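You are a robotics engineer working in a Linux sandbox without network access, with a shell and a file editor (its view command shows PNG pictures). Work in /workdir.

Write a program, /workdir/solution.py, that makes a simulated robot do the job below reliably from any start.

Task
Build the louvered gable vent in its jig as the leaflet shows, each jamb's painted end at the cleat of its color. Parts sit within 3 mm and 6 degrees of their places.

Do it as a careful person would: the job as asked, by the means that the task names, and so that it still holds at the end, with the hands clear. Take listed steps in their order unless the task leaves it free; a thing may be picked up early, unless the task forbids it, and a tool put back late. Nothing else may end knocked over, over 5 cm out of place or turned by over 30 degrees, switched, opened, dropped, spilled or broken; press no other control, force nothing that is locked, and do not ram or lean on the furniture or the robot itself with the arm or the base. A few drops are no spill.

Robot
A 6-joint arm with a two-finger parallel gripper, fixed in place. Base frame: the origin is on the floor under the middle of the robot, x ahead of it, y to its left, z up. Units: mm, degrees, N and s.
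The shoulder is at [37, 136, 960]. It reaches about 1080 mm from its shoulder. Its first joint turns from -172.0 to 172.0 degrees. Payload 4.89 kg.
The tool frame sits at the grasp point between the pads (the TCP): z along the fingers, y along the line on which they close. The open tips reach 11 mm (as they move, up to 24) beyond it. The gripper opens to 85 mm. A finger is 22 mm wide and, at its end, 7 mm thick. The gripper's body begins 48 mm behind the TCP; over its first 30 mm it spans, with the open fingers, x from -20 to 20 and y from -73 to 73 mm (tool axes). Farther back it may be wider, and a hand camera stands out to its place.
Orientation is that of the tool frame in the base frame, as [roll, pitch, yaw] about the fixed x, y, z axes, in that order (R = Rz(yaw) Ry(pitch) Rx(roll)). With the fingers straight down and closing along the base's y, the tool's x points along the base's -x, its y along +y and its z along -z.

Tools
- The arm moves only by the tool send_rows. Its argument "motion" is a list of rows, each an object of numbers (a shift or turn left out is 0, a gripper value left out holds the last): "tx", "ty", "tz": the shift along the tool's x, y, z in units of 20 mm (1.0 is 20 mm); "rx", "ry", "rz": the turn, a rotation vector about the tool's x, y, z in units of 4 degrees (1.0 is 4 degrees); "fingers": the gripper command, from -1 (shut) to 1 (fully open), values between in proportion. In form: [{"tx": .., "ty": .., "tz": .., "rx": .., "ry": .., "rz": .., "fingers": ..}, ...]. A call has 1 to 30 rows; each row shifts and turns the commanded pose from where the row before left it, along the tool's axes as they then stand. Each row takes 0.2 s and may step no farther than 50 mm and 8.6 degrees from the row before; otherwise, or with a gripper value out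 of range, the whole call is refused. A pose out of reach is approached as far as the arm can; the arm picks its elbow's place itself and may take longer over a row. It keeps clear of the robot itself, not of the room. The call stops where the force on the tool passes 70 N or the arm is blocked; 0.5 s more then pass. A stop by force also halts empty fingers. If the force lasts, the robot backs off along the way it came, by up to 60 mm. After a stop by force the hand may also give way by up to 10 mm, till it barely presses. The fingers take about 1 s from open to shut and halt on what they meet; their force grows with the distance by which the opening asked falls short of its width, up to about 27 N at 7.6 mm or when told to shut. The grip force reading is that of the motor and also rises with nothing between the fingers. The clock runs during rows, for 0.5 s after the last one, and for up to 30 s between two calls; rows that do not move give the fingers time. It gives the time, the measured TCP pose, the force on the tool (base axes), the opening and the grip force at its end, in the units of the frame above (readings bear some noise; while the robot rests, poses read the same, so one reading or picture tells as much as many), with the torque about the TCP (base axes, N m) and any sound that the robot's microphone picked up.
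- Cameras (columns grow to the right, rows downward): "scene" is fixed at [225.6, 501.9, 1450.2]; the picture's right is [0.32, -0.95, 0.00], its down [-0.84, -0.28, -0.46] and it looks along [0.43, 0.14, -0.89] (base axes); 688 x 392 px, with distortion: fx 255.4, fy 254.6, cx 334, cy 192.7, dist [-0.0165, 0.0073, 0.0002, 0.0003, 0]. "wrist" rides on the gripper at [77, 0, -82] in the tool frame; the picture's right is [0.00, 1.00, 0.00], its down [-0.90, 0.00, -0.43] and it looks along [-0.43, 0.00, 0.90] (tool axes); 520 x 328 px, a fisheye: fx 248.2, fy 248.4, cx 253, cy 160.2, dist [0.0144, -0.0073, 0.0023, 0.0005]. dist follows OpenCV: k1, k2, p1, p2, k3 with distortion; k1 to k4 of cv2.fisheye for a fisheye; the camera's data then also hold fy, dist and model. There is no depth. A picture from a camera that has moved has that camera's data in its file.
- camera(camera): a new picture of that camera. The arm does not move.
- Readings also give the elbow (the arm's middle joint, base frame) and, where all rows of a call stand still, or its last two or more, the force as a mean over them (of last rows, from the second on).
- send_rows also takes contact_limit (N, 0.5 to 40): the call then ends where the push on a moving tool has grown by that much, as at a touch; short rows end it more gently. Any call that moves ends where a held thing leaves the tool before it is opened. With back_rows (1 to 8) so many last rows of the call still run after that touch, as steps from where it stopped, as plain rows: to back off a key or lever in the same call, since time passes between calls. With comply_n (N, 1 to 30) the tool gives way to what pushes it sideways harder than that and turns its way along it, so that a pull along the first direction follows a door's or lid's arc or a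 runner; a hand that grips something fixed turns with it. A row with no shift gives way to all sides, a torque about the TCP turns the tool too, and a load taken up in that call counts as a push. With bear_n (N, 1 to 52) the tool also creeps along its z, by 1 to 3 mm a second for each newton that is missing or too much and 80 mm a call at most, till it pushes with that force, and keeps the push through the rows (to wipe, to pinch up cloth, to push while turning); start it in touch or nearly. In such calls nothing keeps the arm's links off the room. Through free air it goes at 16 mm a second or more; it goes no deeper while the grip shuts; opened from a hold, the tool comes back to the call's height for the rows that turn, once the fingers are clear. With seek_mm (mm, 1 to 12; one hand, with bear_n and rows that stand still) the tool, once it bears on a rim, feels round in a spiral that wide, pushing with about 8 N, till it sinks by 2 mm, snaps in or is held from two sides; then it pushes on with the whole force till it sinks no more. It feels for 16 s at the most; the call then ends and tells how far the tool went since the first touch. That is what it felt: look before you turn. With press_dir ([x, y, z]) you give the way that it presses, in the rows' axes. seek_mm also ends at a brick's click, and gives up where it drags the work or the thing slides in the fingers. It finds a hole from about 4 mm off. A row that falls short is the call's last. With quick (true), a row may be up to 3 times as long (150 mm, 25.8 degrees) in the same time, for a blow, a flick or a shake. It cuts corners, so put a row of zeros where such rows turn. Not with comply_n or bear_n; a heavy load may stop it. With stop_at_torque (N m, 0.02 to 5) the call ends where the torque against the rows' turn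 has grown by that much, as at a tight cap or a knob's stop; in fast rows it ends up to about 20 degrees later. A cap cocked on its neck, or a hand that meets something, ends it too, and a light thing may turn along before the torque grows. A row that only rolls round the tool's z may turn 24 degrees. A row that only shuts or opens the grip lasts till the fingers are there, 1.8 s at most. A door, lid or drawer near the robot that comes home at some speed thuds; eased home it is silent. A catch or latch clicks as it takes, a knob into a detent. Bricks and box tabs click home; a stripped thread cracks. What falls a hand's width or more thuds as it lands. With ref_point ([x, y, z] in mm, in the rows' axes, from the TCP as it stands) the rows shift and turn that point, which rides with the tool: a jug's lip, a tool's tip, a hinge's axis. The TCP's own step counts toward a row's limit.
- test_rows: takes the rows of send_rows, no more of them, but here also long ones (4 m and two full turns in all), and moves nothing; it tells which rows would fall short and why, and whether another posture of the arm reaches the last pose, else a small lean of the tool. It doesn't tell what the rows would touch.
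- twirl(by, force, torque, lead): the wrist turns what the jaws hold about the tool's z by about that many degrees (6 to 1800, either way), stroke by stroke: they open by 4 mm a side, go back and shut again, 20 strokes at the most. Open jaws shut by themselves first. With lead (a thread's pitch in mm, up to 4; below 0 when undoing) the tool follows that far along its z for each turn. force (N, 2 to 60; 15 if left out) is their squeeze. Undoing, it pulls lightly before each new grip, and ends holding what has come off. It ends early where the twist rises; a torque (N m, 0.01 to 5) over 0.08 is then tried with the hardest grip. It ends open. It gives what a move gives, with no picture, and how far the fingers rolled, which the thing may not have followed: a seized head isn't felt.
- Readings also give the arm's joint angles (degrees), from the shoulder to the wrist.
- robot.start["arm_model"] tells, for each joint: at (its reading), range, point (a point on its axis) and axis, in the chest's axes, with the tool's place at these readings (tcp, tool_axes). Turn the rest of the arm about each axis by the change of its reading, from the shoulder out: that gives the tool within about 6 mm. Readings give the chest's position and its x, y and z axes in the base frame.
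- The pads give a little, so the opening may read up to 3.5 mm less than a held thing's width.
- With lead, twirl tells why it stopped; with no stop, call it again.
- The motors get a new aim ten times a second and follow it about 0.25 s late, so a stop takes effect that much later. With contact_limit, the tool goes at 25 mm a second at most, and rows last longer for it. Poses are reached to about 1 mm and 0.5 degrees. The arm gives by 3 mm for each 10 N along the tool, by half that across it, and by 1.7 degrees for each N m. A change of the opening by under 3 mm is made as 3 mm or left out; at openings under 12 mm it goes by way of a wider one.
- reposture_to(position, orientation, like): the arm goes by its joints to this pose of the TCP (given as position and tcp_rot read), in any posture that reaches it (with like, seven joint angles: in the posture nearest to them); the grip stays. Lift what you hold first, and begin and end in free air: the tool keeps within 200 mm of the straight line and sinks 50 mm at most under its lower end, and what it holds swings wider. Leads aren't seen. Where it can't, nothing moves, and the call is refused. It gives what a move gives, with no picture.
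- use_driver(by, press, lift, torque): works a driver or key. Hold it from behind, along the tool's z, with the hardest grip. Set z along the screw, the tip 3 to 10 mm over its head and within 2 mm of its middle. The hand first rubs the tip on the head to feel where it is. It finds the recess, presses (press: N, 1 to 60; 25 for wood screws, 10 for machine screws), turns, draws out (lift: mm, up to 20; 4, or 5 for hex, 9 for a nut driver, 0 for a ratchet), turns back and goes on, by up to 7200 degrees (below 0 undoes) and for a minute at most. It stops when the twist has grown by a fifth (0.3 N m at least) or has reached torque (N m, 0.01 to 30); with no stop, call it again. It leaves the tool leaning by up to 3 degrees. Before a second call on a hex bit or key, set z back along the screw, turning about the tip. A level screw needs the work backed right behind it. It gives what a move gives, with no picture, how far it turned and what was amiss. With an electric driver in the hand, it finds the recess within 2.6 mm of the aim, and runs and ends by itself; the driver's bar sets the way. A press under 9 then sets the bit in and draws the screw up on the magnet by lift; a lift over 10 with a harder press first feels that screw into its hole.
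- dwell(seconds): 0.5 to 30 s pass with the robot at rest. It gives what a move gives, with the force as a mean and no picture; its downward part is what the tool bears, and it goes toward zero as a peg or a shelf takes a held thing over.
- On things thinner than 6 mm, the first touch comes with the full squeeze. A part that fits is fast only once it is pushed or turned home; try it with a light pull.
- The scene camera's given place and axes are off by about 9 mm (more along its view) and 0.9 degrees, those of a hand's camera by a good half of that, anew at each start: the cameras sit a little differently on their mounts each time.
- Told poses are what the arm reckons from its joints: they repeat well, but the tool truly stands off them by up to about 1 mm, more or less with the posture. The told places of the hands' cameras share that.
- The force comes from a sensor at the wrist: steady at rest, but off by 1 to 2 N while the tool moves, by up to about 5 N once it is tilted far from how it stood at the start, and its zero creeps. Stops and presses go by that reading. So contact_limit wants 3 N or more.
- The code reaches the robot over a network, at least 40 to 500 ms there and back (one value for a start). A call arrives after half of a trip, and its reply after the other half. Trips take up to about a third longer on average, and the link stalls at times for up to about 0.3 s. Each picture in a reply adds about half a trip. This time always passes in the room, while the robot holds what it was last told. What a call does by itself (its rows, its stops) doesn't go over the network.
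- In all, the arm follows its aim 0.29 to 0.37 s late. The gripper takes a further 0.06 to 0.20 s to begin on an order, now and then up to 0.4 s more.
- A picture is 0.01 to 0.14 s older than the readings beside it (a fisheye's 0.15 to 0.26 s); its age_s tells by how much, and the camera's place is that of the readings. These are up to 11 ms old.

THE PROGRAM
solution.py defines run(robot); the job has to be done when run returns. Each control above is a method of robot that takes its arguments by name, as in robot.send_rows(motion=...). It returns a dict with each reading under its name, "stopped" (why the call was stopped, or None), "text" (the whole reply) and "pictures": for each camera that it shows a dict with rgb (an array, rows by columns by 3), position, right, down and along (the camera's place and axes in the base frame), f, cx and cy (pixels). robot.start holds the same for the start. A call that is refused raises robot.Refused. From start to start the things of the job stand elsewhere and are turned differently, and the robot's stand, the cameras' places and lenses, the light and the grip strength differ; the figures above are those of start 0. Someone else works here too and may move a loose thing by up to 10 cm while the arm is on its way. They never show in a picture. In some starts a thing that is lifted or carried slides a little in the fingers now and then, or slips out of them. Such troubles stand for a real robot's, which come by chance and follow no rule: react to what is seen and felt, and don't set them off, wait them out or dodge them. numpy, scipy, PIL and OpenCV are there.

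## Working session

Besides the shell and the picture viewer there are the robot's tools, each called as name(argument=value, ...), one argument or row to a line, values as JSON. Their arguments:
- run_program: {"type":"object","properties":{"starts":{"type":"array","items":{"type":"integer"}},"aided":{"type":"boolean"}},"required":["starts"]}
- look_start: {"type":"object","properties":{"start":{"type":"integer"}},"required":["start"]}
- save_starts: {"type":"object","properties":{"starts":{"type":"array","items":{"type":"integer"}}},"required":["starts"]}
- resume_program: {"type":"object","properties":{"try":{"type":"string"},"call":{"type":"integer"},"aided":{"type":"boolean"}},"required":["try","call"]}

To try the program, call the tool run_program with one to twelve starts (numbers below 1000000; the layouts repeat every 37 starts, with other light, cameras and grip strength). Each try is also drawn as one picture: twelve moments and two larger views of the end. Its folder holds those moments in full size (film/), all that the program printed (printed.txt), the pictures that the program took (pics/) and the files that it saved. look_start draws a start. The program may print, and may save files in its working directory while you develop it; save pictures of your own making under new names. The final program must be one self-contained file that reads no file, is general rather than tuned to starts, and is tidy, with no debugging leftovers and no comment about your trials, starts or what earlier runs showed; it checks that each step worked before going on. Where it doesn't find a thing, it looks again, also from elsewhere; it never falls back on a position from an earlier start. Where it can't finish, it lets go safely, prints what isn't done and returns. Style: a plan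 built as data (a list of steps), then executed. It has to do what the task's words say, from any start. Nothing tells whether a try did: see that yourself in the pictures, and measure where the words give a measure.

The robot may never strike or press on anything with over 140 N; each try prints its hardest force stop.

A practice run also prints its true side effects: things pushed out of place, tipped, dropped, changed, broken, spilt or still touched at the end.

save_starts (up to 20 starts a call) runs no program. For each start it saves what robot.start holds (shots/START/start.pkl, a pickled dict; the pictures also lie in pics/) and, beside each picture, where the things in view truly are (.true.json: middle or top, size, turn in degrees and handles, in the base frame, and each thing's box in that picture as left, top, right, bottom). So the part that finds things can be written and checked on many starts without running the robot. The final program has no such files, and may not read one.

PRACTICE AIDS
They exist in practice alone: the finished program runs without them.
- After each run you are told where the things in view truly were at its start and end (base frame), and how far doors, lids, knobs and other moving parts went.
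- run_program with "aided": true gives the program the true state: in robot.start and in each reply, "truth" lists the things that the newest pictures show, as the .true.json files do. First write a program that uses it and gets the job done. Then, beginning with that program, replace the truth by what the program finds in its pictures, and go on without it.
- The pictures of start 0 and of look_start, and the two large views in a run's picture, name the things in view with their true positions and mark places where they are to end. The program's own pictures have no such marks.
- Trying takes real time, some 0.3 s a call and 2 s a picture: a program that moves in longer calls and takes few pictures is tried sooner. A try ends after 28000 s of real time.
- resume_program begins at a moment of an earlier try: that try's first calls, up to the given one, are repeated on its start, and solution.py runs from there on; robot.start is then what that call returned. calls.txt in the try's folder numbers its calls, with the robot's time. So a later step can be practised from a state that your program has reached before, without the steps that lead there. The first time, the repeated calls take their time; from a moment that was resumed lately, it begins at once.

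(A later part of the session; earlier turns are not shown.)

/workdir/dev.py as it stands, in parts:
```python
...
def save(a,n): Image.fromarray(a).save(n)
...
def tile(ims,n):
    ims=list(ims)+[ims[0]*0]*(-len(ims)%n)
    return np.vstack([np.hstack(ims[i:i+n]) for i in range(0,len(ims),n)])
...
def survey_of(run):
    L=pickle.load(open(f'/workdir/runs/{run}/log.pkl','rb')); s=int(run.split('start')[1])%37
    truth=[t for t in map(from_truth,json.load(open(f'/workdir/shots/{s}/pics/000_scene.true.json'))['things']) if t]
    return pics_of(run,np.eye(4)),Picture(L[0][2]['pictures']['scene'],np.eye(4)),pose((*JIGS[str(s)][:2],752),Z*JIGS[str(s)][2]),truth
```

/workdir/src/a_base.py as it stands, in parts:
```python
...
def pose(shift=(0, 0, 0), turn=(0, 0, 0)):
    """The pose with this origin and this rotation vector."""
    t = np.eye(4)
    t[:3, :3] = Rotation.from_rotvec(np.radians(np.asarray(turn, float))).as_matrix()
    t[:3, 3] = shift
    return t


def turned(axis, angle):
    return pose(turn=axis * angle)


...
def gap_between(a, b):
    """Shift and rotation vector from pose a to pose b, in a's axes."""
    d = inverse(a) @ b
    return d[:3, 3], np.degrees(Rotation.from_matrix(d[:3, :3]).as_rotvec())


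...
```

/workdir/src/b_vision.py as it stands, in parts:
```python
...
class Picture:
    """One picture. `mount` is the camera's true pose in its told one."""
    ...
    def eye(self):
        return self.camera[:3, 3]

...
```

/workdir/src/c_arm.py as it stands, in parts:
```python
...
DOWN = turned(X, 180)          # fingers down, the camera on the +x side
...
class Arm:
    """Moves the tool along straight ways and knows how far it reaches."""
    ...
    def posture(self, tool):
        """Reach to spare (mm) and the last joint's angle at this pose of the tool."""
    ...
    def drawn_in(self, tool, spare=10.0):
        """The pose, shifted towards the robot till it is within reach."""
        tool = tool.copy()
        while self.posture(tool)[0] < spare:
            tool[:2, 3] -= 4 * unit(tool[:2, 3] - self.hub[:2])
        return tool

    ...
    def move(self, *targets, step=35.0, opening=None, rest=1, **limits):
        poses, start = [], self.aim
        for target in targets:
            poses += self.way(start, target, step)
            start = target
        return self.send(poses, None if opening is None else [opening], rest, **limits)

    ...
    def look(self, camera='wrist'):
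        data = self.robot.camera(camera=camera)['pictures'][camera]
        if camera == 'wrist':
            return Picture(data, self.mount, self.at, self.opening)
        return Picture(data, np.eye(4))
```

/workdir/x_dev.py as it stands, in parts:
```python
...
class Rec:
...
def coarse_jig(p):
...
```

```bash
cd /workdir && cat src/c_arm.py src/e_job.py
```

```text
# ---------------------------------------------------------------- the arm

DOWN = turned(X, 180)          # fingers down, the camera on the +x side
FULL_OPENING = 85.0
ROLL_LIMIT = 172.0


def tool_pose(reading):
    t = pose(reading['position'])
    t[:3, :3] = Rotation.from_euler('xyz', reading['tcp_rot'], degrees=True).as_matrix()
    return t


class Arm:
    """Moves the tool along straight ways and knows how far it reaches."""

    def __init__(self, robot):
        self.robot, self.reading = robot, robot.start
        self.command = self.at
        self.sag = np.zeros(3)     # by how much the tool falls short of its command hereabouts
        self.mount = np.eye(4)
        model = robot.start['arm_model']
        point, axis = np.array(model['point']) + robot.start['chest position'], np.array(model['axis'])
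        tcp = np.add(model['tcp'], robot.start['chest position'])
        flat = point - np.outer(point @ axis[1], axis[1])
        self.hub = np.array([*point[0, :2], point[1, 2]])
        self.span = norm(flat[3] - flat[1]) + norm(flat[4] - flat[3])
        self.aside = (point[5] - point[0]) @ axis[1]
        self.crank = abs((point[6] - point[5]) @ axis[5])
        self.hand_length = (tcp - point[5]) @ axis[6]

    @property
    def at(self):
        return tool_pose(self.reading)

    @property
    def aim(self):
        return pose(-self.sag) @ self.command

    @property
    def opening(self):
        return self.reading['finger_gap']

    def posture(self, tool):
        """Reach to spare (mm) and the last joint's angle at this pose of the tool."""
        x, z = tool[:3, 0], tool[:3, 2]
        wrist = tool[:3, 3] - self.hand_length * z - self.hub
        swing = np.arctan2(wrist[1], wrist[0]) - np.arcsin(min(1, self.aside / norm(wrist[:2])))
        across = np.array([-np.sin(swing), np.cos(swing), 0])
        crank = unit(np.cross(z, across))
        spare = self.span - norm(wrist - self.aside * across - self.crank * crank)
        return spare, np.degrees(np.arctan2(np.cross(x, crank) @ z, -x @ crank))

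    def reaches(self, tool, spare=6.0):
        left, roll = self.posture(tool)
        return left >= spare and abs(roll) <= ROLL_LIMIT

    def drawn_in(self, tool, spare=10.0):
        """The pose, shifted towards the robot till it is within reach."""
        tool = tool.copy()
        while self.posture(tool)[0] < spare:
            tool[:2, 3] -= 4 * unit(tool[:2, 3] - self.hub[:2])
        return tool

    def way(self, start, end, step):
        """Poses from start to end. The tool swings about the upright, the way that its last joint allows."""
        swing = wrapped(heading(end @ turned(Z, 90)) - heading(start @ turned(Z, 90)))
        swing = swing + 360 * np.round((self.posture(start)[1] - self.posture(end)[1] - swing) / 360)
        shift = end[:3, 3] - start[:3, 3]
        tilt = gap_between(start, turned(Z, -swing) @ end)[1]
        count = int(max(np.ceil(norm(shift) / step), np.ceil(np.hypot(swing, norm(tilt)) / min(7.0, step / 2)), 1))
        poses = []
        for share in np.arange(1, count + 1) / count:
            t = turned(Z, swing * share) @ start @ pose(turn=tilt * share)
            t[:3, 3] = start[:3, 3] + shift * share
            poses.append(t)
        return poses

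    def send(self, poses, openings=None, rest=0, **limits):
        """Runs through the poses, a row each. Returns why it was stopped, or None."""
        commands = [pose(self.sag) @ p for p in list(poses) + [poses[-1]] * rest]
        for first in range(0, len(commands), 30):
            rows = []
            for i, command in enumerate(commands[first:first + 30], first):
                shift, turn = gap_between(self.command, command)
                row = dict(zip(('tx', 'ty', 'tz', 'rx', 'ry', 'rz'), map(float, [*shift / 20, *turn / 4])))
                if openings is not None:
                    opening = openings[min(i, len(openings) - 1)]
                    row['fingers'] = float(np.clip(2 * opening / FULL_OPENING - 1, -1, 1))
                rows.append(row)
                self.command = command
            self.reading = self.robot.send_rows(motion=rows, **limits)
            if self.reading['stopped']:
                self.command = self.at
                return self.reading['stopped']
        return None

    def move(self, *targets, step=35.0, opening=None, rest=1, **limits):
        poses, start = [], self.aim
        for target in targets:
            poses += self.way(start, target, step)
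            start = target
        return self.send(poses, None if opening is None else [opening], rest, **limits)

    def learn_sag(self, share=0.8):
        """Call it at rest in free air: later moves make up for what the tool misses its aim by."""
        self.sag = self.sag + share * (self.aim - self.at)[:3, 3]

    def grip(self, opening):
        self.send([self.aim], [opening], rest=1)

    def look(self, camera='wrist'):
        data = self.robot.camera(camera=camera)['pictures'][camera]
        if camera == 'wrist':
            return Picture(data, self.mount, self.at, self.opening)
        return Picture(data, np.eye(4))


# ---------------------------------------------------------------- handling

SIZES = {'red jamb': JAMB_SIZE, 'blue jamb': JAMB_SIZE, 'rail': RAIL_SIZE, 'slat': SLAT_SIZE, 'frame': FRAME_SIZE}
GRIP_DEPTH = 24.0
ON_BENCH = [5, 5, 0.6, 0.5, 0.15, 3]
IN_HAND = [5, 0.3, 0.1, 0.1, 0.05, 0.15]
IN_JIG = [0.8, 0.8, 0.05, 0.05, 0.02, 0.2]
DRIFT = [1, 1, 0.6, 0.08, 0.08, 0.15]


def raised(t, height):
    return pose(Z * height) @ t


def is_clear(points, things, margin):
    for thing in things:
        near = carry(inverse(thing.at), points)
        near = near[norm(near) < thing.shape.radius + 2 * margin]
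        if len(near) and thing.shape.holds(near, margin).any():
            return False
    return True


class Grasp:
    """A way to take a part. `tool` is the tool's pose in the part once it is held.

    A part at the edge of the arm's reach is met `askew` (a rotation vector in its own axes, about
    the line between the pads); the closing pads then turn it straight.
    """

    def __init__(self, tool, width, askew=(0, 0, 0), cost=0.0):
        self.tool, self.width, self.askew, self.cost = tool, width, np.asarray(askew, float), cost
        self.opening = width + 14 + 0.5 * norm(self.askew)

    def meeting(self, part, back=0.0):
        """The tool's pose for taking the part, or so far above it."""
        pivot = pose(carry(self.tool, Z * 12))
        return part @ pivot @ pose(turn=self.askew) @ pose(Z * back) @ inverse(pivot) @ self.tool


def bar_grasps(size):
    """Grasps from above, each with the bar's end in the camera's view."""
    grasps = []
    for tilt, overhang in ((0, 80), (10, 86), (20, 94), (30, 105), (40, 125), (45, 135), (-15, 55)):
        for along, side in itertools.product(size[0] / 2 - overhang + np.arange(0, 46, 15), (0, 180)):
            tips = turned(Z, side) @ pose((along, 0, size[2] / 2 - GRIP_DEPTH)) @ DOWN @ turned(Y, tilt)
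            tool = tips @ pose(-Z * finger_reach(size[1]))
            for lean, twist in itertools.product(np.arange(-32, 33, 4), (-9, -5, 0, 5, 9)):
                cost = 0.5 * abs(tilt) + 0.4 * max(abs(along) - 20, 0) + 3 * (abs(lean) + abs(twist))
                if along < 76:
                    grasps.append(Grasp(tool, size[1], (lean, 0, twist), cost))
    return sorted(grasps, key=lambda g: g.cost)


def frame_grasps():
    """Grasps across one of the frame's bars, the tips just clear of the bench."""
    grasps = []
    for bar, side, along in itertools.product(range(4), (90, -90), (0, 25, -25)):
        middle = (FRAME_SIZE[bar % 2] - FRAME_BAR) / 2
        height = finger_reach(FRAME_BAR) + 1.5 - FRAME_SIZE[2] / 2
        tool = turned(Z, 90 * bar) @ pose((middle, along, height), Z * side) @ DOWN
        grasps.append(Grasp(tool, FRAME_BAR, cost=5 * (bar % 2) + abs(along)))
    return sorted(grasps, key=lambda g: g.cost)


class Job:
    def __init__(self, robot):
        self.arm = Arm(robot)
        self.jig, self.leaflet, self.loose, self.placed = None, None, [], []
        self.held, self.hold = None, None

    @property
    def things(self):
        return [t for t in (self.jig, self.leaflet, self.held) if t] + self.placed + self.loose

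    @property
    def bench(self):
        return self.jig.at[2, 3] - JIG_BOARD

    def has_room(self, tool, opening, taken):
        """Whether the hand touches nothing at this pose; the fingers may be round the thing taken."""
        fingers, body = (carry(tool, points) for points in hand_points(opening))
        hand = np.vstack([fingers, body])
        return (hand[:, 2].min() > self.bench + 1 and is_clear(hand, [self.leaflet], 8)
                and is_clear(body, [taken], 4) and is_clear(hand, [t for t in self.things if t is not taken], 1.2))

    def choose(self, thing, seat):
        """The best grasp that serves both on the bench and at the seat, and the way round that the part goes in."""
        arm = self.arm
        for grasp in frame_grasps() if thing.kind == 'frame' else bar_grasps(SIZES[thing.kind]):
            tool = grasp.meeting(thing.at)
            if not (arm.reaches(tool) and arm.reaches(grasp.meeting(thing.at, 35), 3)):
                continue
            flips = [np.eye(4)] if 'jamb' in thing.kind else [np.eye(4), turned(Z, 180)]
            flips = [f for f in flips if arm.reaches(seat @ f @ grasp.tool)
                     and self.has_room(seat @ f @ grasp.tool, grasp.width + 12, thing)]
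            if flips and self.has_room(tool, grasp.opening, thing):
                roll = arm.posture(tool)[1]
                return grasp, min(flips, key=lambda f: abs(arm.posture(seat @ f @ grasp.tool)[1] - roll))
        raise Trouble(f'the {thing.kind} cannot be reached')

    def travel(self, target, opening=None):
        """Goes up, across and down to the target, bending the way towards the robot where it has to."""
        arm = self.arm
        outline = np.vstack(hand_points(FULL_OPENING))
        level = self.jig.at[2, 3] + 115
        if self.held:
            outline = np.vstack([outline, carry(self.hold, self.held.shape.pieces[:, 0])])
            level -= 25
        ends = [raised(t, max(0, level - carry(t, outline)[:, 2].min())) for t in (arm.aim, target)]
        poses = [ends[0]] + arm.way(*ends, 30)
        inward = [-unit((t[:3, 3] - arm.hub) * (1, 1, 0)) for t in poses]
        bends = np.zeros(len(poses))
        for i, t in enumerate(poses):
            while bends[i] < 400 and not (arm.posture(t)[0] > 4 and is_clear(carry(t, outline), [self.leaflet], 12)):
                bends[i] += 4
                t = pose(inward[i] * 4) @ t
        steps = np.arange(len(poses))
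        bends = (bends - 12 * np.abs(steps - steps[:, None])).max(1)
        poses = [pose(way * bend) @ t for t, way, bend in zip(poses, inward, bends)]
        poses = arm.way(arm.aim, poses[0], 30) + poses[1:] + arm.way(poses[-1], target, 20)
        return arm.send(poses, None if opening is None else [opening], rest=2)

    def pick(self, thing, seat):
        arm = self.arm
        grasp, flip = self.choose(thing, seat)
        self.travel(arm.drawn_in(grasp.meeting(thing.at, 60 if thing.kind != 'frame' else 110), 4), FULL_OPENING)
        was = thing.at
        found = fit([arm.look()], [([thing], ON_BENCH)], self.things)
        note('pick', thing.kind, grasp.cost, found[thing], gap_between(was, thing.at))
        arm.learn_sag()
        arm.move(grasp.meeting(thing.at, 35), opening=grasp.opening, rest=3)
        arm.learn_sag()
        stop = arm.move(grasp.meeting(thing.at), step=5, contact_limit=6)
        arm.grip(0)
        note(' shut', stop, arm.opening, arm.reading['force'], gap_between(grasp.meeting(thing.at), arm.at))
        self.loose.remove(thing)
        miss = gap_between(grasp.meeting(thing.at), arm.at)
        self.held, self.hold = thing, inverse(grasp.tool @ pose(miss[0] * (1, 0, 1), miss[1] * Y))
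        arm.move(grasp.meeting(thing.at, 30), step=6)
        note(' up', arm.opening, arm.reading['force'], arm.reading['ft_torque'])
        return flip

    def tool_for(self, part):
        return part @ inverse(self.hold)

    def check(self):
        arm = self.arm
        self.held.at = arm.at @ self.hold
        was, jig = self.held.at, self.jig.at
        found = fit([arm.look()], [([self.held], IN_HAND if self.held.kind != 'frame' else [3, 3, 1, 1, 1, 0.5]), ([self.jig] + self.placed, DRIFT)] + [([t], IN_JIG) for t in self.placed], self.things, reach=8)
        self.hold = inverse(arm.at) @ self.held.at
        note(' check', found[self.held], gap_between(was, self.held.at), 'jig', found[self.jig], gap_between(jig, self.jig.at))

    def bring(self, part, tolerance=0.6):
        """Brings the held part to a pose in free air, as exactly as the arm can."""
        arm = self.arm
        ends = np.outer([-0.5, 0.5], X * SIZES[self.held.kind])
        for attempt in range(6):
            arm.learn_sag(0.7)
            if attempt:
                arm.move(raised(self.tool_for(part), 5) @ turned(Z, (-1) ** attempt), rest=0)
            arm.move(self.tool_for(part), step=3)
            miss = carry(inverse(part) @ arm.at @ self.hold, ends) - ends
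            note(' bring', miss)
            if np.abs(miss * (0.7, 1, 0.7)).max() < tolerance:
                break

    def feel(self, tag, part):
        arm = self.arm
        ends = np.outer([-0.5, 0.5], X * SIZES[self.held.kind])
        R = self.jig.at[:3, :3].T
        note(' ', tag, arm.reading['stopped'], carry(inverse(part) @ arm.at @ self.hold, ends) - ends, R @ arm.reading['force'], R @ arm.reading['ft_torque'])

    def stow(self, at):
        arm, thing = self.arm, self.held
        thing.at = at
        arm.move(raised(arm.aim, 45), step=10, rest=0)
        self.held = None
        self.placed.append(thing)
        arm.move(arm.drawn_in(raised(arm.aim, 25)), opening=FULL_OPENING, rest=4)
        f = fit([arm.look()], [([self.jig] + self.placed, DRIFT)] + [([t], IN_JIG) for t in self.placed], self.things)
        for t in self.placed:
            note(' placed', t.kind, f[t], gap_between(self.jig.at, t.at))

    def put_jamb(self, seat):
        arm = self.arm
        self.travel(self.tool_for(raised(self.jig.at @ seat, 30)))
        self.check()
        self.bring(raised(self.jig.at @ seat, 20))
        arm.move(self.tool_for(raised(self.jig.at @ seat, -1.5)), step=3, contact_limit=12)
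        self.feel('down', self.jig.at @ seat)
        arm.grip(JAMB_SIZE[1] + 16)
        self.stow(self.jig.at @ seat)

    def slot(self, y):
        """The pose midway between the jambs' tops, this far along them."""
        red, blue = (carry(t.at, (y, 0, JAMB_SIZE[2] / 2)) for t in self.placed[:2])
        return pose((red + blue) / 2, Z * np.degrees(np.arctan2(*(blue - red)[1::-1])))

    def enter(self, y, flip, depth):
        """Sets the held bar upright into both grooves, one end after the other."""
        arm = self.arm
        height = SIZES[self.held.kind][2]

        def bar(x, z, roll=0.0):
            return self.slot(y) @ pose((x, 0, z), Y * roll) @ pose(Z * height / 2) @ flip

        self.travel(self.tool_for(bar(0, 16)))
        self.check()
        side = np.sign((arm.at[:3, 0] @ self.jig.at[:3, 0]))
        roll = side * 1.6
        self.bring(bar(-side * 2.5, 6, roll))
        for tag, p in (('low', bar(-side * 2.5, 0, roll)), ('out', bar(side * 2, 0, roll)), ('level', bar(side * 2, -depth)), ('mid', bar(0, -depth))):
            arm.move(self.tool_for(p), step=2)
            self.feel(tag, p)

    def put_rail(self, y, flip):
        arm = self.arm
        self.enter(y, flip, 4)
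        for z in (-10, -25, -51):
            p = self.slot(y) @ pose(Z * (z + 25)) @ flip
            arm.move(self.tool_for(p), step=4, contact_limit=10)
            self.feel(z, p)
        arm.grip(RAIL_SIZE[1] + 12)
        self.stow(self.slot(y) @ pose(Z * -25))

    def put_slat(self, y, flip, lean):
        arm = self.arm
        self.enter(y - 0.1, flip, 2.5)
        edge = self.slot(y) @ pose(-Y * MOUTH / 2)

        def slat(lean):
            return edge @ turned(X, -lean) @ pose((0, 4.4, 26 - 4.3)) @ flip

        arm.send([self.tool_for(slat(a)) for a in np.linspace(0, lean, 2 + int(lean // 3))], rest=1)
        self.feel('lean', slat(lean))
        start = arm.aim
        arm.grip(13)
        arm.look()
        push = 24 * tan(max(0, 22 - lean))
        away = edge[:3, :3] @ (0, cos(lean), -sin(lean))
        openings = np.linspace(13, 30, 5)
        arm.send([pose(away * (share * push + (gap - 13) / 2 + 2.5 * share)) @ start for share, gap in zip(np.linspace(0, 1, 5), openings)], openings, rest=3)
        self.stow(self.slot(y) @ turned(X, -LOUVER) @ pose(Z * -32.2))

    def put_frame(self, flip):
        arm = self.arm

        def frame(z):
            return self.slot(0) @ pose(Z * (z + FRAME_SIZE[2] / 2)) @ flip

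        self.travel(self.tool_for(frame(25)))
        self.check()
        self.bring(frame(16))
        arm.look()
        for z in (12, 9, 6, 3, 0, -2):
            stop = arm.move(self.tool_for(frame(z)), step=2, contact_limit=8)
            self.feel(z, frame(z))
            if stop:
                break
        arm.look()
        arm.grip(arm.opening + 14)
        self.stow(frame(0))
```

```bash
cd /workdir && cat build.py x_dev.py x_t.py dev.py t8.py t5.py 2>/dev/null || (ls src; cat src/x_dev.py)
```

```text
import sys,glob,base64
src=''.join(open(f).read() for f in sorted(glob.glob('/workdir/src/*.py')))
if len(sys.argv)>1:
    for f in sys.argv[1:]:
        if f.endswith('.pkl'): src+='\n\nBLOB=%r\n'%base64.b64encode(open(f,'rb').read())
        else: src+='\n\n'+open(f).read()
else:
    src=''.join(l for l in src.splitlines(True) if '# DEV' not in l)
open('/workdir/solution.py','w').write(src)
import pickle, time, base64, zlib
np.set_printoptions(precision=2,suppress=True,linewidth=200)
def _f(a):
    if isinstance(a,(tuple,list,np.ndarray)): return '('+' '.join(_f(b) for b in a)+')'
    if isinstance(a,(float,np.floating)): return '%.2f'%a if abs(a)<10 else '%.1f'%a
    return str(a)
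def note(*a): print(*[_f(b) for b in a])
class Rec:
    def __init__(s,r): s.r=r; s.start=r.start; s.Refused=r.Refused; s.log=[('start',{},r.start)]
    def __getattr__(s,n):
        def f(**k):
            o=getattr(s.r,n)(**k); s.log.append((n,k,o)); return o
        return f
    def save(s): pickle.dump(s.log,open('log.pkl','wb'))
def from_truth(t):
    n=t['name']; c=np.array(t['centre'],float); z0=t['foot_top_z'][0]
    if 'jamb' in n: return Thing(n.split()[0]+' jamb',pose((*c[:2],z0+28),Z*(t['yaw']+90)))
    k={'louver slat':'slat','thick frame rail':'rail','face frame':'frame'}.get(n)
    if k: return Thing(k,pose((*c[:2],z0+{'slat':26,'rail':25,'frame':7.5}[k]),Z*t['yaw']))
def unproject(p,uv,z):
    P=p.eye+p.camera[:3,2]*(z-p.eye[2])/p.camera[2,2]
    for _ in range(25):
        u=p.pixels(P); J=np.stack([p.pixels(P+e)-u for e in (X,Y)],1); d=np.linalg.solve(J,uv-u); P[:2]+=d*min(1,200/norm(d))
    return P
def coarse_jig(p):
    a=p.data['rgb'].astype(float)+6
    red=(a[...,0]/a[...,1]>1.9)&(a[...,1]/a[...,2]<1.2)&(a[...,0]>50); blue=(a[...,2]/a[...,0]>1.35)&(a[...,2]>35)
    def blobs(m):
        n,l,st,c=cv2.connectedComponentsWithStats(m.astype(np.uint8)); o=[]
        for i in range(1,n):
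            if st[i,4]>8:
                try: o.append(unproject(p,c[i],764))
                except Exception: pass
        return o
    best=None; B=blobs(blue)
    for r in blobs(red):
        for b in B:
            d=norm(r-b)
            if abs(d-181)<18:
                q=(r+b)/2+np.linspace(-35,35,30)[:,None]*(b-r)/d-Z*12; ey=np.cross(Z,(b-r)/d)
                val=lambda o:p.sample(p.pixels(q+ey*o)).min(1).mean()
                sc=max(val(o) for o in (-3,0,3))/max(val(15),val(-15))
                if best is None or sc>best[0]: best=(sc,(r+b)/2+ey*120,np.degrees(np.arctan2(*(b-r)[1::-1])))
    return pose((*best[1][:2],752),Z*best[2])
SURVEY=[(-330,-120,90,0),(-430,-10,0,0),(-230,-10,180,0),(-100,0,0,0),(0,-120,90,0),(130,30,180,0),(200,60,0,0),(330,-100,90,-10),(420,40,180,0)]
def dev_survey(job,robot):
    arm=job.arm
    jig=coarse_jig(Picture(robot.start['pictures']['scene'],np.eye(4)))
    pics=[]
    for x,y,az,tilt in SURVEY:
        t=jig@pose((x,y,290),Z*(az+180))@DOWN@turned(Y,tilt)@pose((-77.8,0,81.8))
        arm.move(arm.drawn_in(t,20),rest=2,step=45); pics.append(arm.look())
    tr=robot.camera(camera='scene')['truth']
    tr=tr['things'] if isinstance(tr,dict) else tr
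    job.loose=[t for t in map(from_truth,tr) if t]
    for r in (10,6): fit(pics,[([t],[2,2,.5,.3,.1,1]) for t in job.loose],reach=r,mount_slack=[5,5,5,1,1,1],jitter=[.4]*3+[.07]*3)
    job.jig=Thing('jig',jig)
    for r in (25,14,7): f=fit(pics[3:7],[([job.jig],[15,15,.3,.05,.05,3])],job.loose,reach=r)
    f=fit(pics,[([t],[2,2,.5,.3,.1,1]) for t in job.things],reach=4,mount_slack=[5,5,5,1,1,1],jitter=[.4]*3+[.07]*3)
    note('survey',[v[0] for v in f.values()],gap_between(np.eye(4),arm.mount),gap_between(jig,job.jig.at))
def snap(job,robot,name):
    arm=job.arm
    d=dict(arm={k:v for k,v in arm.__dict__.items() if k not in('robot','reading')},
           jig=job.jig.at,leaflet=job.leaflet.at,loose=[(t.kind,t.at) for t in job.loose],placed=[(t.kind,t.at) for t in job.placed],
           held=job.held and (job.held.kind,job.held.at),hold=job.hold)
    pickle.dump(d,open('snap_%s.pkl'%name,'wb')); print('SNAP',name,'call',len(robot.log)-1)
def restore(robot,blob):
    d=pickle.loads(base64.b64decode(blob))
    job=Job.__new__(Job); arm=job.arm=Arm.__new__(Arm); arm.__dict__.update(d['arm']); arm.robot=robot
    arm.reading=robot.dwell(seconds=.5)
    if 'sag' not in d['arm']: arm.sag=np.zeros(3)
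    job.jig=Thing('jig',d['jig']); job.loose=[Thing(*t) for t in d['loose']]; job.placed=[Thing(*t) for t in d['placed']]
    job.leaflet=Thing('leaflet',d.get('leaflet',d['jig']@pose((-60,144,-12),Z*-2)))
    job.held=d['held'] and Thing(*d['held']); job.hold=d['hold']
    return job
SURVEY=[(-330,-130,90,0),(-430,-10,0,0),(-230,-10,180,0),(-100,40,0,0),(0,-140,90,0),(130,30,180,0),(170,110,0,0),(300,-150,90,-10),(430,60,180,0),(250,-40,0,0)]
def run(robot):
    robot=Rec(robot); arm=Arm(robot)
    jig=coarse_jig(Picture(robot.start['pictures']['scene'],np.eye(4)))
    for x,y,az,tilt in SURVEY:
        t=jig@pose((x,y,290),Z*(az+180))@DOWN@turned(Y,tilt)@pose((-77.8,0,81.8))
        arm.move(arm.drawn_in(t,20),rest=2,step=45); arm.look()
    robot.camera(camera='scene')
    robot.save()
import glob, pickle, json, time, sys
exec(''.join(open(f).read() for f in sorted(glob.glob('/workdir/src/*.py'))))
exec(open('/workdir/x_dev.py').read())
from PIL import Image
def save(a,n): Image.fromarray(a).save(n)
def overlay(p,things,k=3,g=.7):
    im=cv2.resize((255*(p.data['rgb']/255.)**g).astype(np.uint8),None,fx=k,fy=k,interpolation=cv2.INTER_CUBIC)
    for t in things:
        e=Edges(p,t,things,3)
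        if not e.count: continue
        off,st=e.match(.8)
        for i,o,s,w in zip(e.index,off,st,e.weight):
            a,b=t.shape.pieces[i]; uv=(p.pixels(carry(t.at,[a*.7+b*.3,a*.3+b*.7]))+.5)*k-.5
            cv2.line(im,*[tuple((u*16).astype(int)) for u in uv],(0,255,0) if abs(o)<.9 and s>.02 else (255,0,255),1,cv2.LINE_AA,4)
    return im
def pics_of(run,mount):
    L=pickle.load(open(f'/workdir/runs/{run}/log.pkl','rb')); out=[]; r=L[0][2]
    for i,(n,k,o) in enumerate(L):
        if n=='camera':
            if k['camera']=='wrist': p=Picture(o['pictures']['wrist'],mount,tool_pose(r),r['finger_gap']); p.call=i; out.append(p)
        elif 'position' in o: r=o
    return out
def snap_of(run,name): return pickle.load(open(f'/workdir/runs/{run}/snap_{name}.pkl','rb'))
def tile(ims,n):
    ims=list(ims)+[ims[0]*0]*(-len(ims)%n)
    return np.vstack([np.hstack(ims[i:i+n]) for i in range(0,len(ims),n)])
JIGS=json.load(open('/workdir/jigs.json'))
def survey_of(run):
    L=pickle.load(open(f'/workdir/runs/{run}/log.pkl','rb')); s=int(run.split('start')[1])%37
    truth=[t for t in map(from_truth,json.load(open(f'/workdir/shots/{s}/pics/000_scene.true.json'))['things']) if t]
    return pics_of(run,np.eye(4)),Picture(L[0][2]['pictures']['scene'],np.eye(4)),pose((*JIGS[str(s)][:2],752),Z*JIGS[str(s)][2]),truth
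from dev import *
runs=[r.split('/')[1] for r in sorted(glob.glob('runs/016*'))+sorted(glob.glob('runs/007*'))]
SIZES={'red jamb': JAMB_SIZE, 'blue jamb': JAMB_SIZE, 'rail': RAIL_SIZE, 'slat': SLAT_SIZE, 'frame': FRAME_SIZE}
ims=[]
for run in runs:
    P,sc,J,T=survey_of(run); t0=time.time()
    r=sorted([Chart([p],J@pose((-330,20,0)),(260,260)).search(SHAPES['frame'],pose(Z*747.5),np.arange(0,180,2),-.3,count=1)[0] for p in P[:3]],key=lambda r:-r[0])
    note([gap_between([t for t in T if t.kind=='frame'][0].at,a)[0][:2] for _,a in r])
    fr=Thing('frame',r[0][1])
    for rr in (10,5): f=fit(P[:5],[([fr],[8,8,.3,.05,.05,3])],reach=rr,mount_slack=[4,4,4,.7,.7,.7],jitter=[.4]*3+[.07]*3)
    tr=[t for t in T if t.kind=='frame'][0]
    note(run,[s for s,_ in r],f[fr],gap_between(tr.at,fr.at),gap_between(np.eye(4),P[0].mount),time.time()-t0)
    c=Chart(P,J@pose((20,50,0)),(580,350))
    r=Chart(P,J,(170,170)).search(SHAPES['jig'],pose(Z*752),np.arange(-6,6.1,1),count=2,levels=4)
    if 0: note('  jig',[s for s,_ in r],gap_between(J,r[0][1]))
    for kind,z,red in (('slat',772,.1),('rail',765,.15),('rail',771,.15),('red jamb',768,.1)):
        t0=time.time(); r=c.search(SHAPES[kind],pose(Z*z),np.arange(0,180,2),red,count=6); o=[]
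        for s,at in r:
            t=min(T,key=lambda t:norm(t.at[:2,3]-at[:2,3])); e=gap_between(t.at,at)[0]
            o.append('%.2f%s'%(s,'-' if norm(e[:2]*(.3,1))>6 else t.kind[:4]+'(%d,%d)'%(e[0],e[1])))
        print('  ',kind,z,' '.join(o),'%.1fs'%(time.time()-t0))
    L=c.layer(798); ims.append(np.clip(np.dstack([norm(L[...,:2]),norm(L[...,:2]),L[...,2]*.5+.3])*300,0,255).astype(np.uint8)[::-1])
    
save(tile(ims[:4],2),'v/a.png')
from dev import *
jigs=json.load(open('jigs.json'))
W,Hs,LEAN=420.,304.,30.
def sheet(u,v): return np.stack([u+0*v,v*sin(LEAN)+0*u,v*cos(LEAN)+0*u],-1)
def rim(d):
    t=np.linspace(0,1,14)[1:-1]
    u=np.r_[(t-.5)*W,(t-.5)*W,t*0-W/2+d,t*0+W/2-d]; v=np.r_[t*0+d,t*0+Hs-d,t*Hs,t*Hs]
    return sheet(u,v)
out={}; ims=[]
for s in range(37):
    st=pickle.load(open(f'shots/{s}/start.pkl','rb')); p=Picture(st['pictures']['scene'],np.eye(4))
    J=pose((*jigs[str(s)][:2],740),Z*jigs[str(s)][2])
    white=np.log(p.rgb.min(2)+15).astype(np.float32)
    best=(-9,)
    g=np.stack(np.meshgrid(np.arange(-300,300,6.),np.arange(120,360,6.),[0.]),-1).reshape(-1,3)
    for a in np.arange(-24,25,2.):
        R=turned(Z,a)
        f=lambda d:p.sample(p.pixels(carry(J,g[:,None]+carry(R,rim(d))[None])),white)
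        sc=np.clip(f(6)-f(-6),-.6,.6).mean(1); i=sc.argmax()
        if sc[i]>best[0]: best=(sc[i],g[i],a)
    T=J@pose(best[1],Z*best[2]); out[s]=T; print(s,'%.2f'%best[0],best[1][:2],best[2],end=' | ')
    im=p.data['rgb'].copy()
    for u in p.pixels(carry(T,rim(0))): cv2.circle(im,tuple(u.astype(int)),2,(255,0,255),-1)
    ims.append(cv2.resize(im,None,fx=.55,fy=.55,interpolation=cv2.INTER_AREA))
pickle.dump(out,open('leaf.pkl','wb'))
save(tile(ims[:16],4),'v/a.png')
```

View /workdir/start0/pics/000_scene.png

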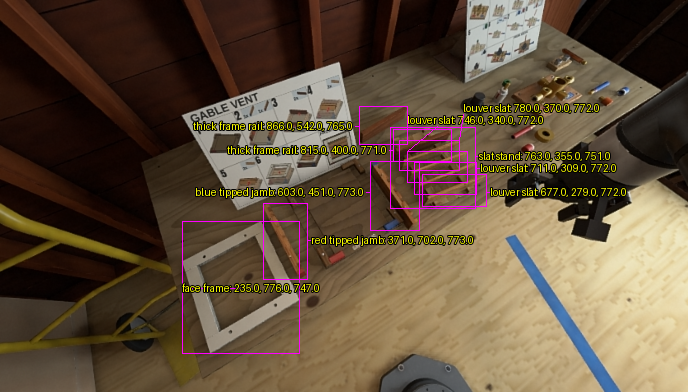

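```bash
cd /workdir && ls runs runs/016_start41 runs/016_start41/pics && cat > t9.py <<'E'
from dev import *
P,sc,J,T=survey_of('016_start72')
save(tile([p.data['rgb'] for p in P],3),'v/a.png')
print([ (t.kind,np.round(gap_between(J,t.at)[0]),np.round(gap_between(J,t.at)[1][2])) for t in T])
E
python t9.py; cat shots/35/pics/000_scene.true.json | head -80
```

```text
runs:
002_start1
004_start0
005_start0
006_start0
007_start2
007_start33
007_start35
008_start0
009_start0
010_start0
011_start0
012_start0
013_start0
014_start0
015_start0
016_start41
016_start47
016_start58
016_start60
016_start63
016_start72

runs/016_start41:
calls.txt
film
film.png
log.pkl
pics
printed.txt
solution.py

runs/016_start41/pics:
000_scene.json
000_scene.png
000_wrist.json
000_wrist.png
002_wrist.json
002_wrist.png
005_wrist.json
005_wrist.png
008_wrist.json
008_wrist.png
011_wrist.json
011_wrist.png
013_wrist.json
013_wrist.png
016_wrist.json
016_wrist.png
019_wrist.json
019_wrist.png
021_wrist.json
021_wrist.png
024_wrist.json
024_wrist.png
027_wrist.json
027_wrist.png
028_scene.json
028_scene.png
[('red jamb', array([-145.,   36.,   16.]), np.float64(-98.0)), ('blue jamb', array([185.,   5.,  16.]), np.float64(97.0)), ('slat', array([ 319., -155.,   20.]), np.float64(-7.0)), ('slat', array([ 325., -110.,   20.]), np.float64(-7.0)), ('slat', array([330., -64.,  20.]), np.float64(-7.0)), ('slat', array([334., -18.,  20.]), np.float64(-7.0)), ('rail', array([340.,  27.,  19.]), np.float64(-7.0)), ('rail', array([313., 219.,  13.]), np.float64(133.0)), ('frame', array([-325.,  -47.,   -4.]), np.float64(1.0))]
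{"time_s": 0.0, "things": [{"name": "red tipped jamb", "centre": [563.0, 688.0, 773.0], "size": [18.0, 220.0, 66.0], "yaw": 126.0, "tilt": 0, "foot_top_z": [740.0, 806.0], "box": [239, 167, 293, 222]}, {"name": "blue tipped jamb", "centre": [768.0, 427.0, 773.0], "size": [18.0, 220.0, 66.0], "yaw": -39.0, "tilt": 0, "foot_top_z": [740.0, 806.0], "box": [308, 105, 368, 147]}, {"name": "louver slat", "centre": [744.0, 220.0, 772.0], "size": [201.0, 8.0, 52.0], "yaw": -53.0, "tilt": 0, "foot_top_z": [746.0, 798.0], "box": [376, 100, 420, 147]}, {"name": "louver slat", "centre": [781.0, 247.0, 772.0], "size": [201.0, 8.0, 52.0], "yaw": -53.0, "tilt": 0, "foot_top_z": [746.0, 798.0], "box": [367, 92, 410, 138]}, {"name": "louver slat", "centre": [818.0, 275.0, 772.0], "size": [201.0, 8.0, 52.0], "yaw": -53.0, "tilt": 0, "foot_top_z": [746.0, 798.0], "box": [357, 84, 400, 130]}, {"name": "louver slat", "centre": [854.0, 303.0, 772.0], "size": [201.0, 8.0, 52.0], "yaw": -53.0, "tilt": 0, "foot_top_z": [746.0, 798.0], "box": [348, 76, 390, 122]}, {"name": "thick frame rail", "centre": [891.0, 330.0, 771.0], "size": [201.0, 15.0, 50.0], "yaw": -53.0, "tilt": 0, "foot_top_z": [746.0, 796.0], "box": [338, 68, 381, 114]}, {"name": "thick frame rail", "centre": [1012.0, 482.0, 765.0], "size": [201.0, 15.0, 50.0], "yaw": 87.0, "tilt": 0, "foot_top_z": [740.0, 790.0], "box": [284, 59, 340, 77]}, {"name": "face frame", "centre": [379.0, 761.0, 747.0], "size": [248.0, 234.0, 15.0], "yaw": -45.0, "tilt": 0, "foot_top_z": [740.0, 755.0], "box": [195, 203, 304, 315]}]}
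```

View /workdir/v/a.png

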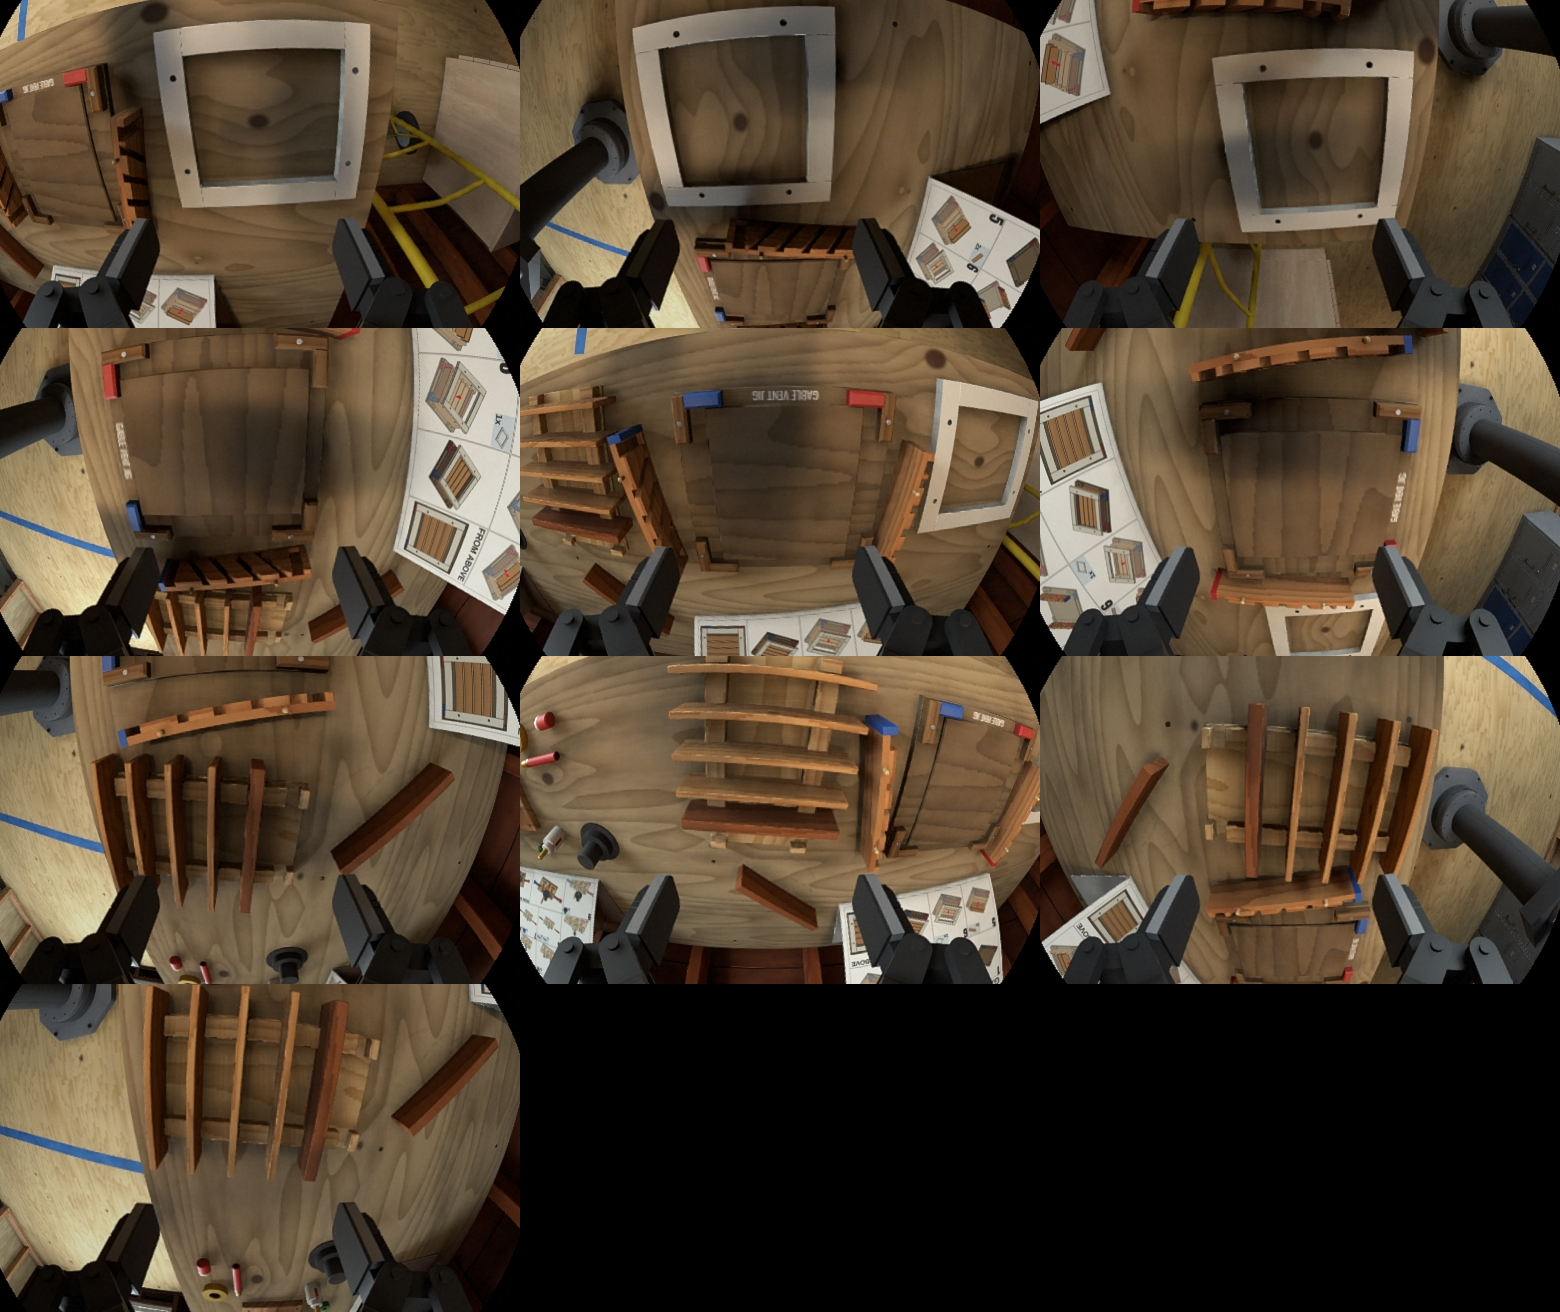

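```bash
cd /workdir && cat > x_t.py <<'E'
SURVEY=[(-330,-110,90),(-420,40,0),(-230,40,180),(-170,-100,0),(-100,110,0),(0,-140,90),(110,-60,180),(130,130,0),(250,-110,0),(320,-160,90),(420,-40,180),(380,150,180)]
def run(robot):
    robot=Rec(robot); arm=Arm(robot)
    jig=coarse_jig(Picture(robot.start['pictures']['scene'],np.eye(4)))
    for x,y,az in SURVEY:
        t=jig@pose((x,y,290),Z*(az+180))@DOWN@turned(Y,-12)@pose((-77.8,0,81.8))
        s=arm.move(arm.drawn_in(t,20),rest=2,step=45); arm.look()
        if s or abs(arm.posture(arm.aim)[1])>170: print(x,y,s,arm.posture(arm.aim))
    robot.save()
E
python build.py x_dev.py x_t.py
```

```text
(no output)
```

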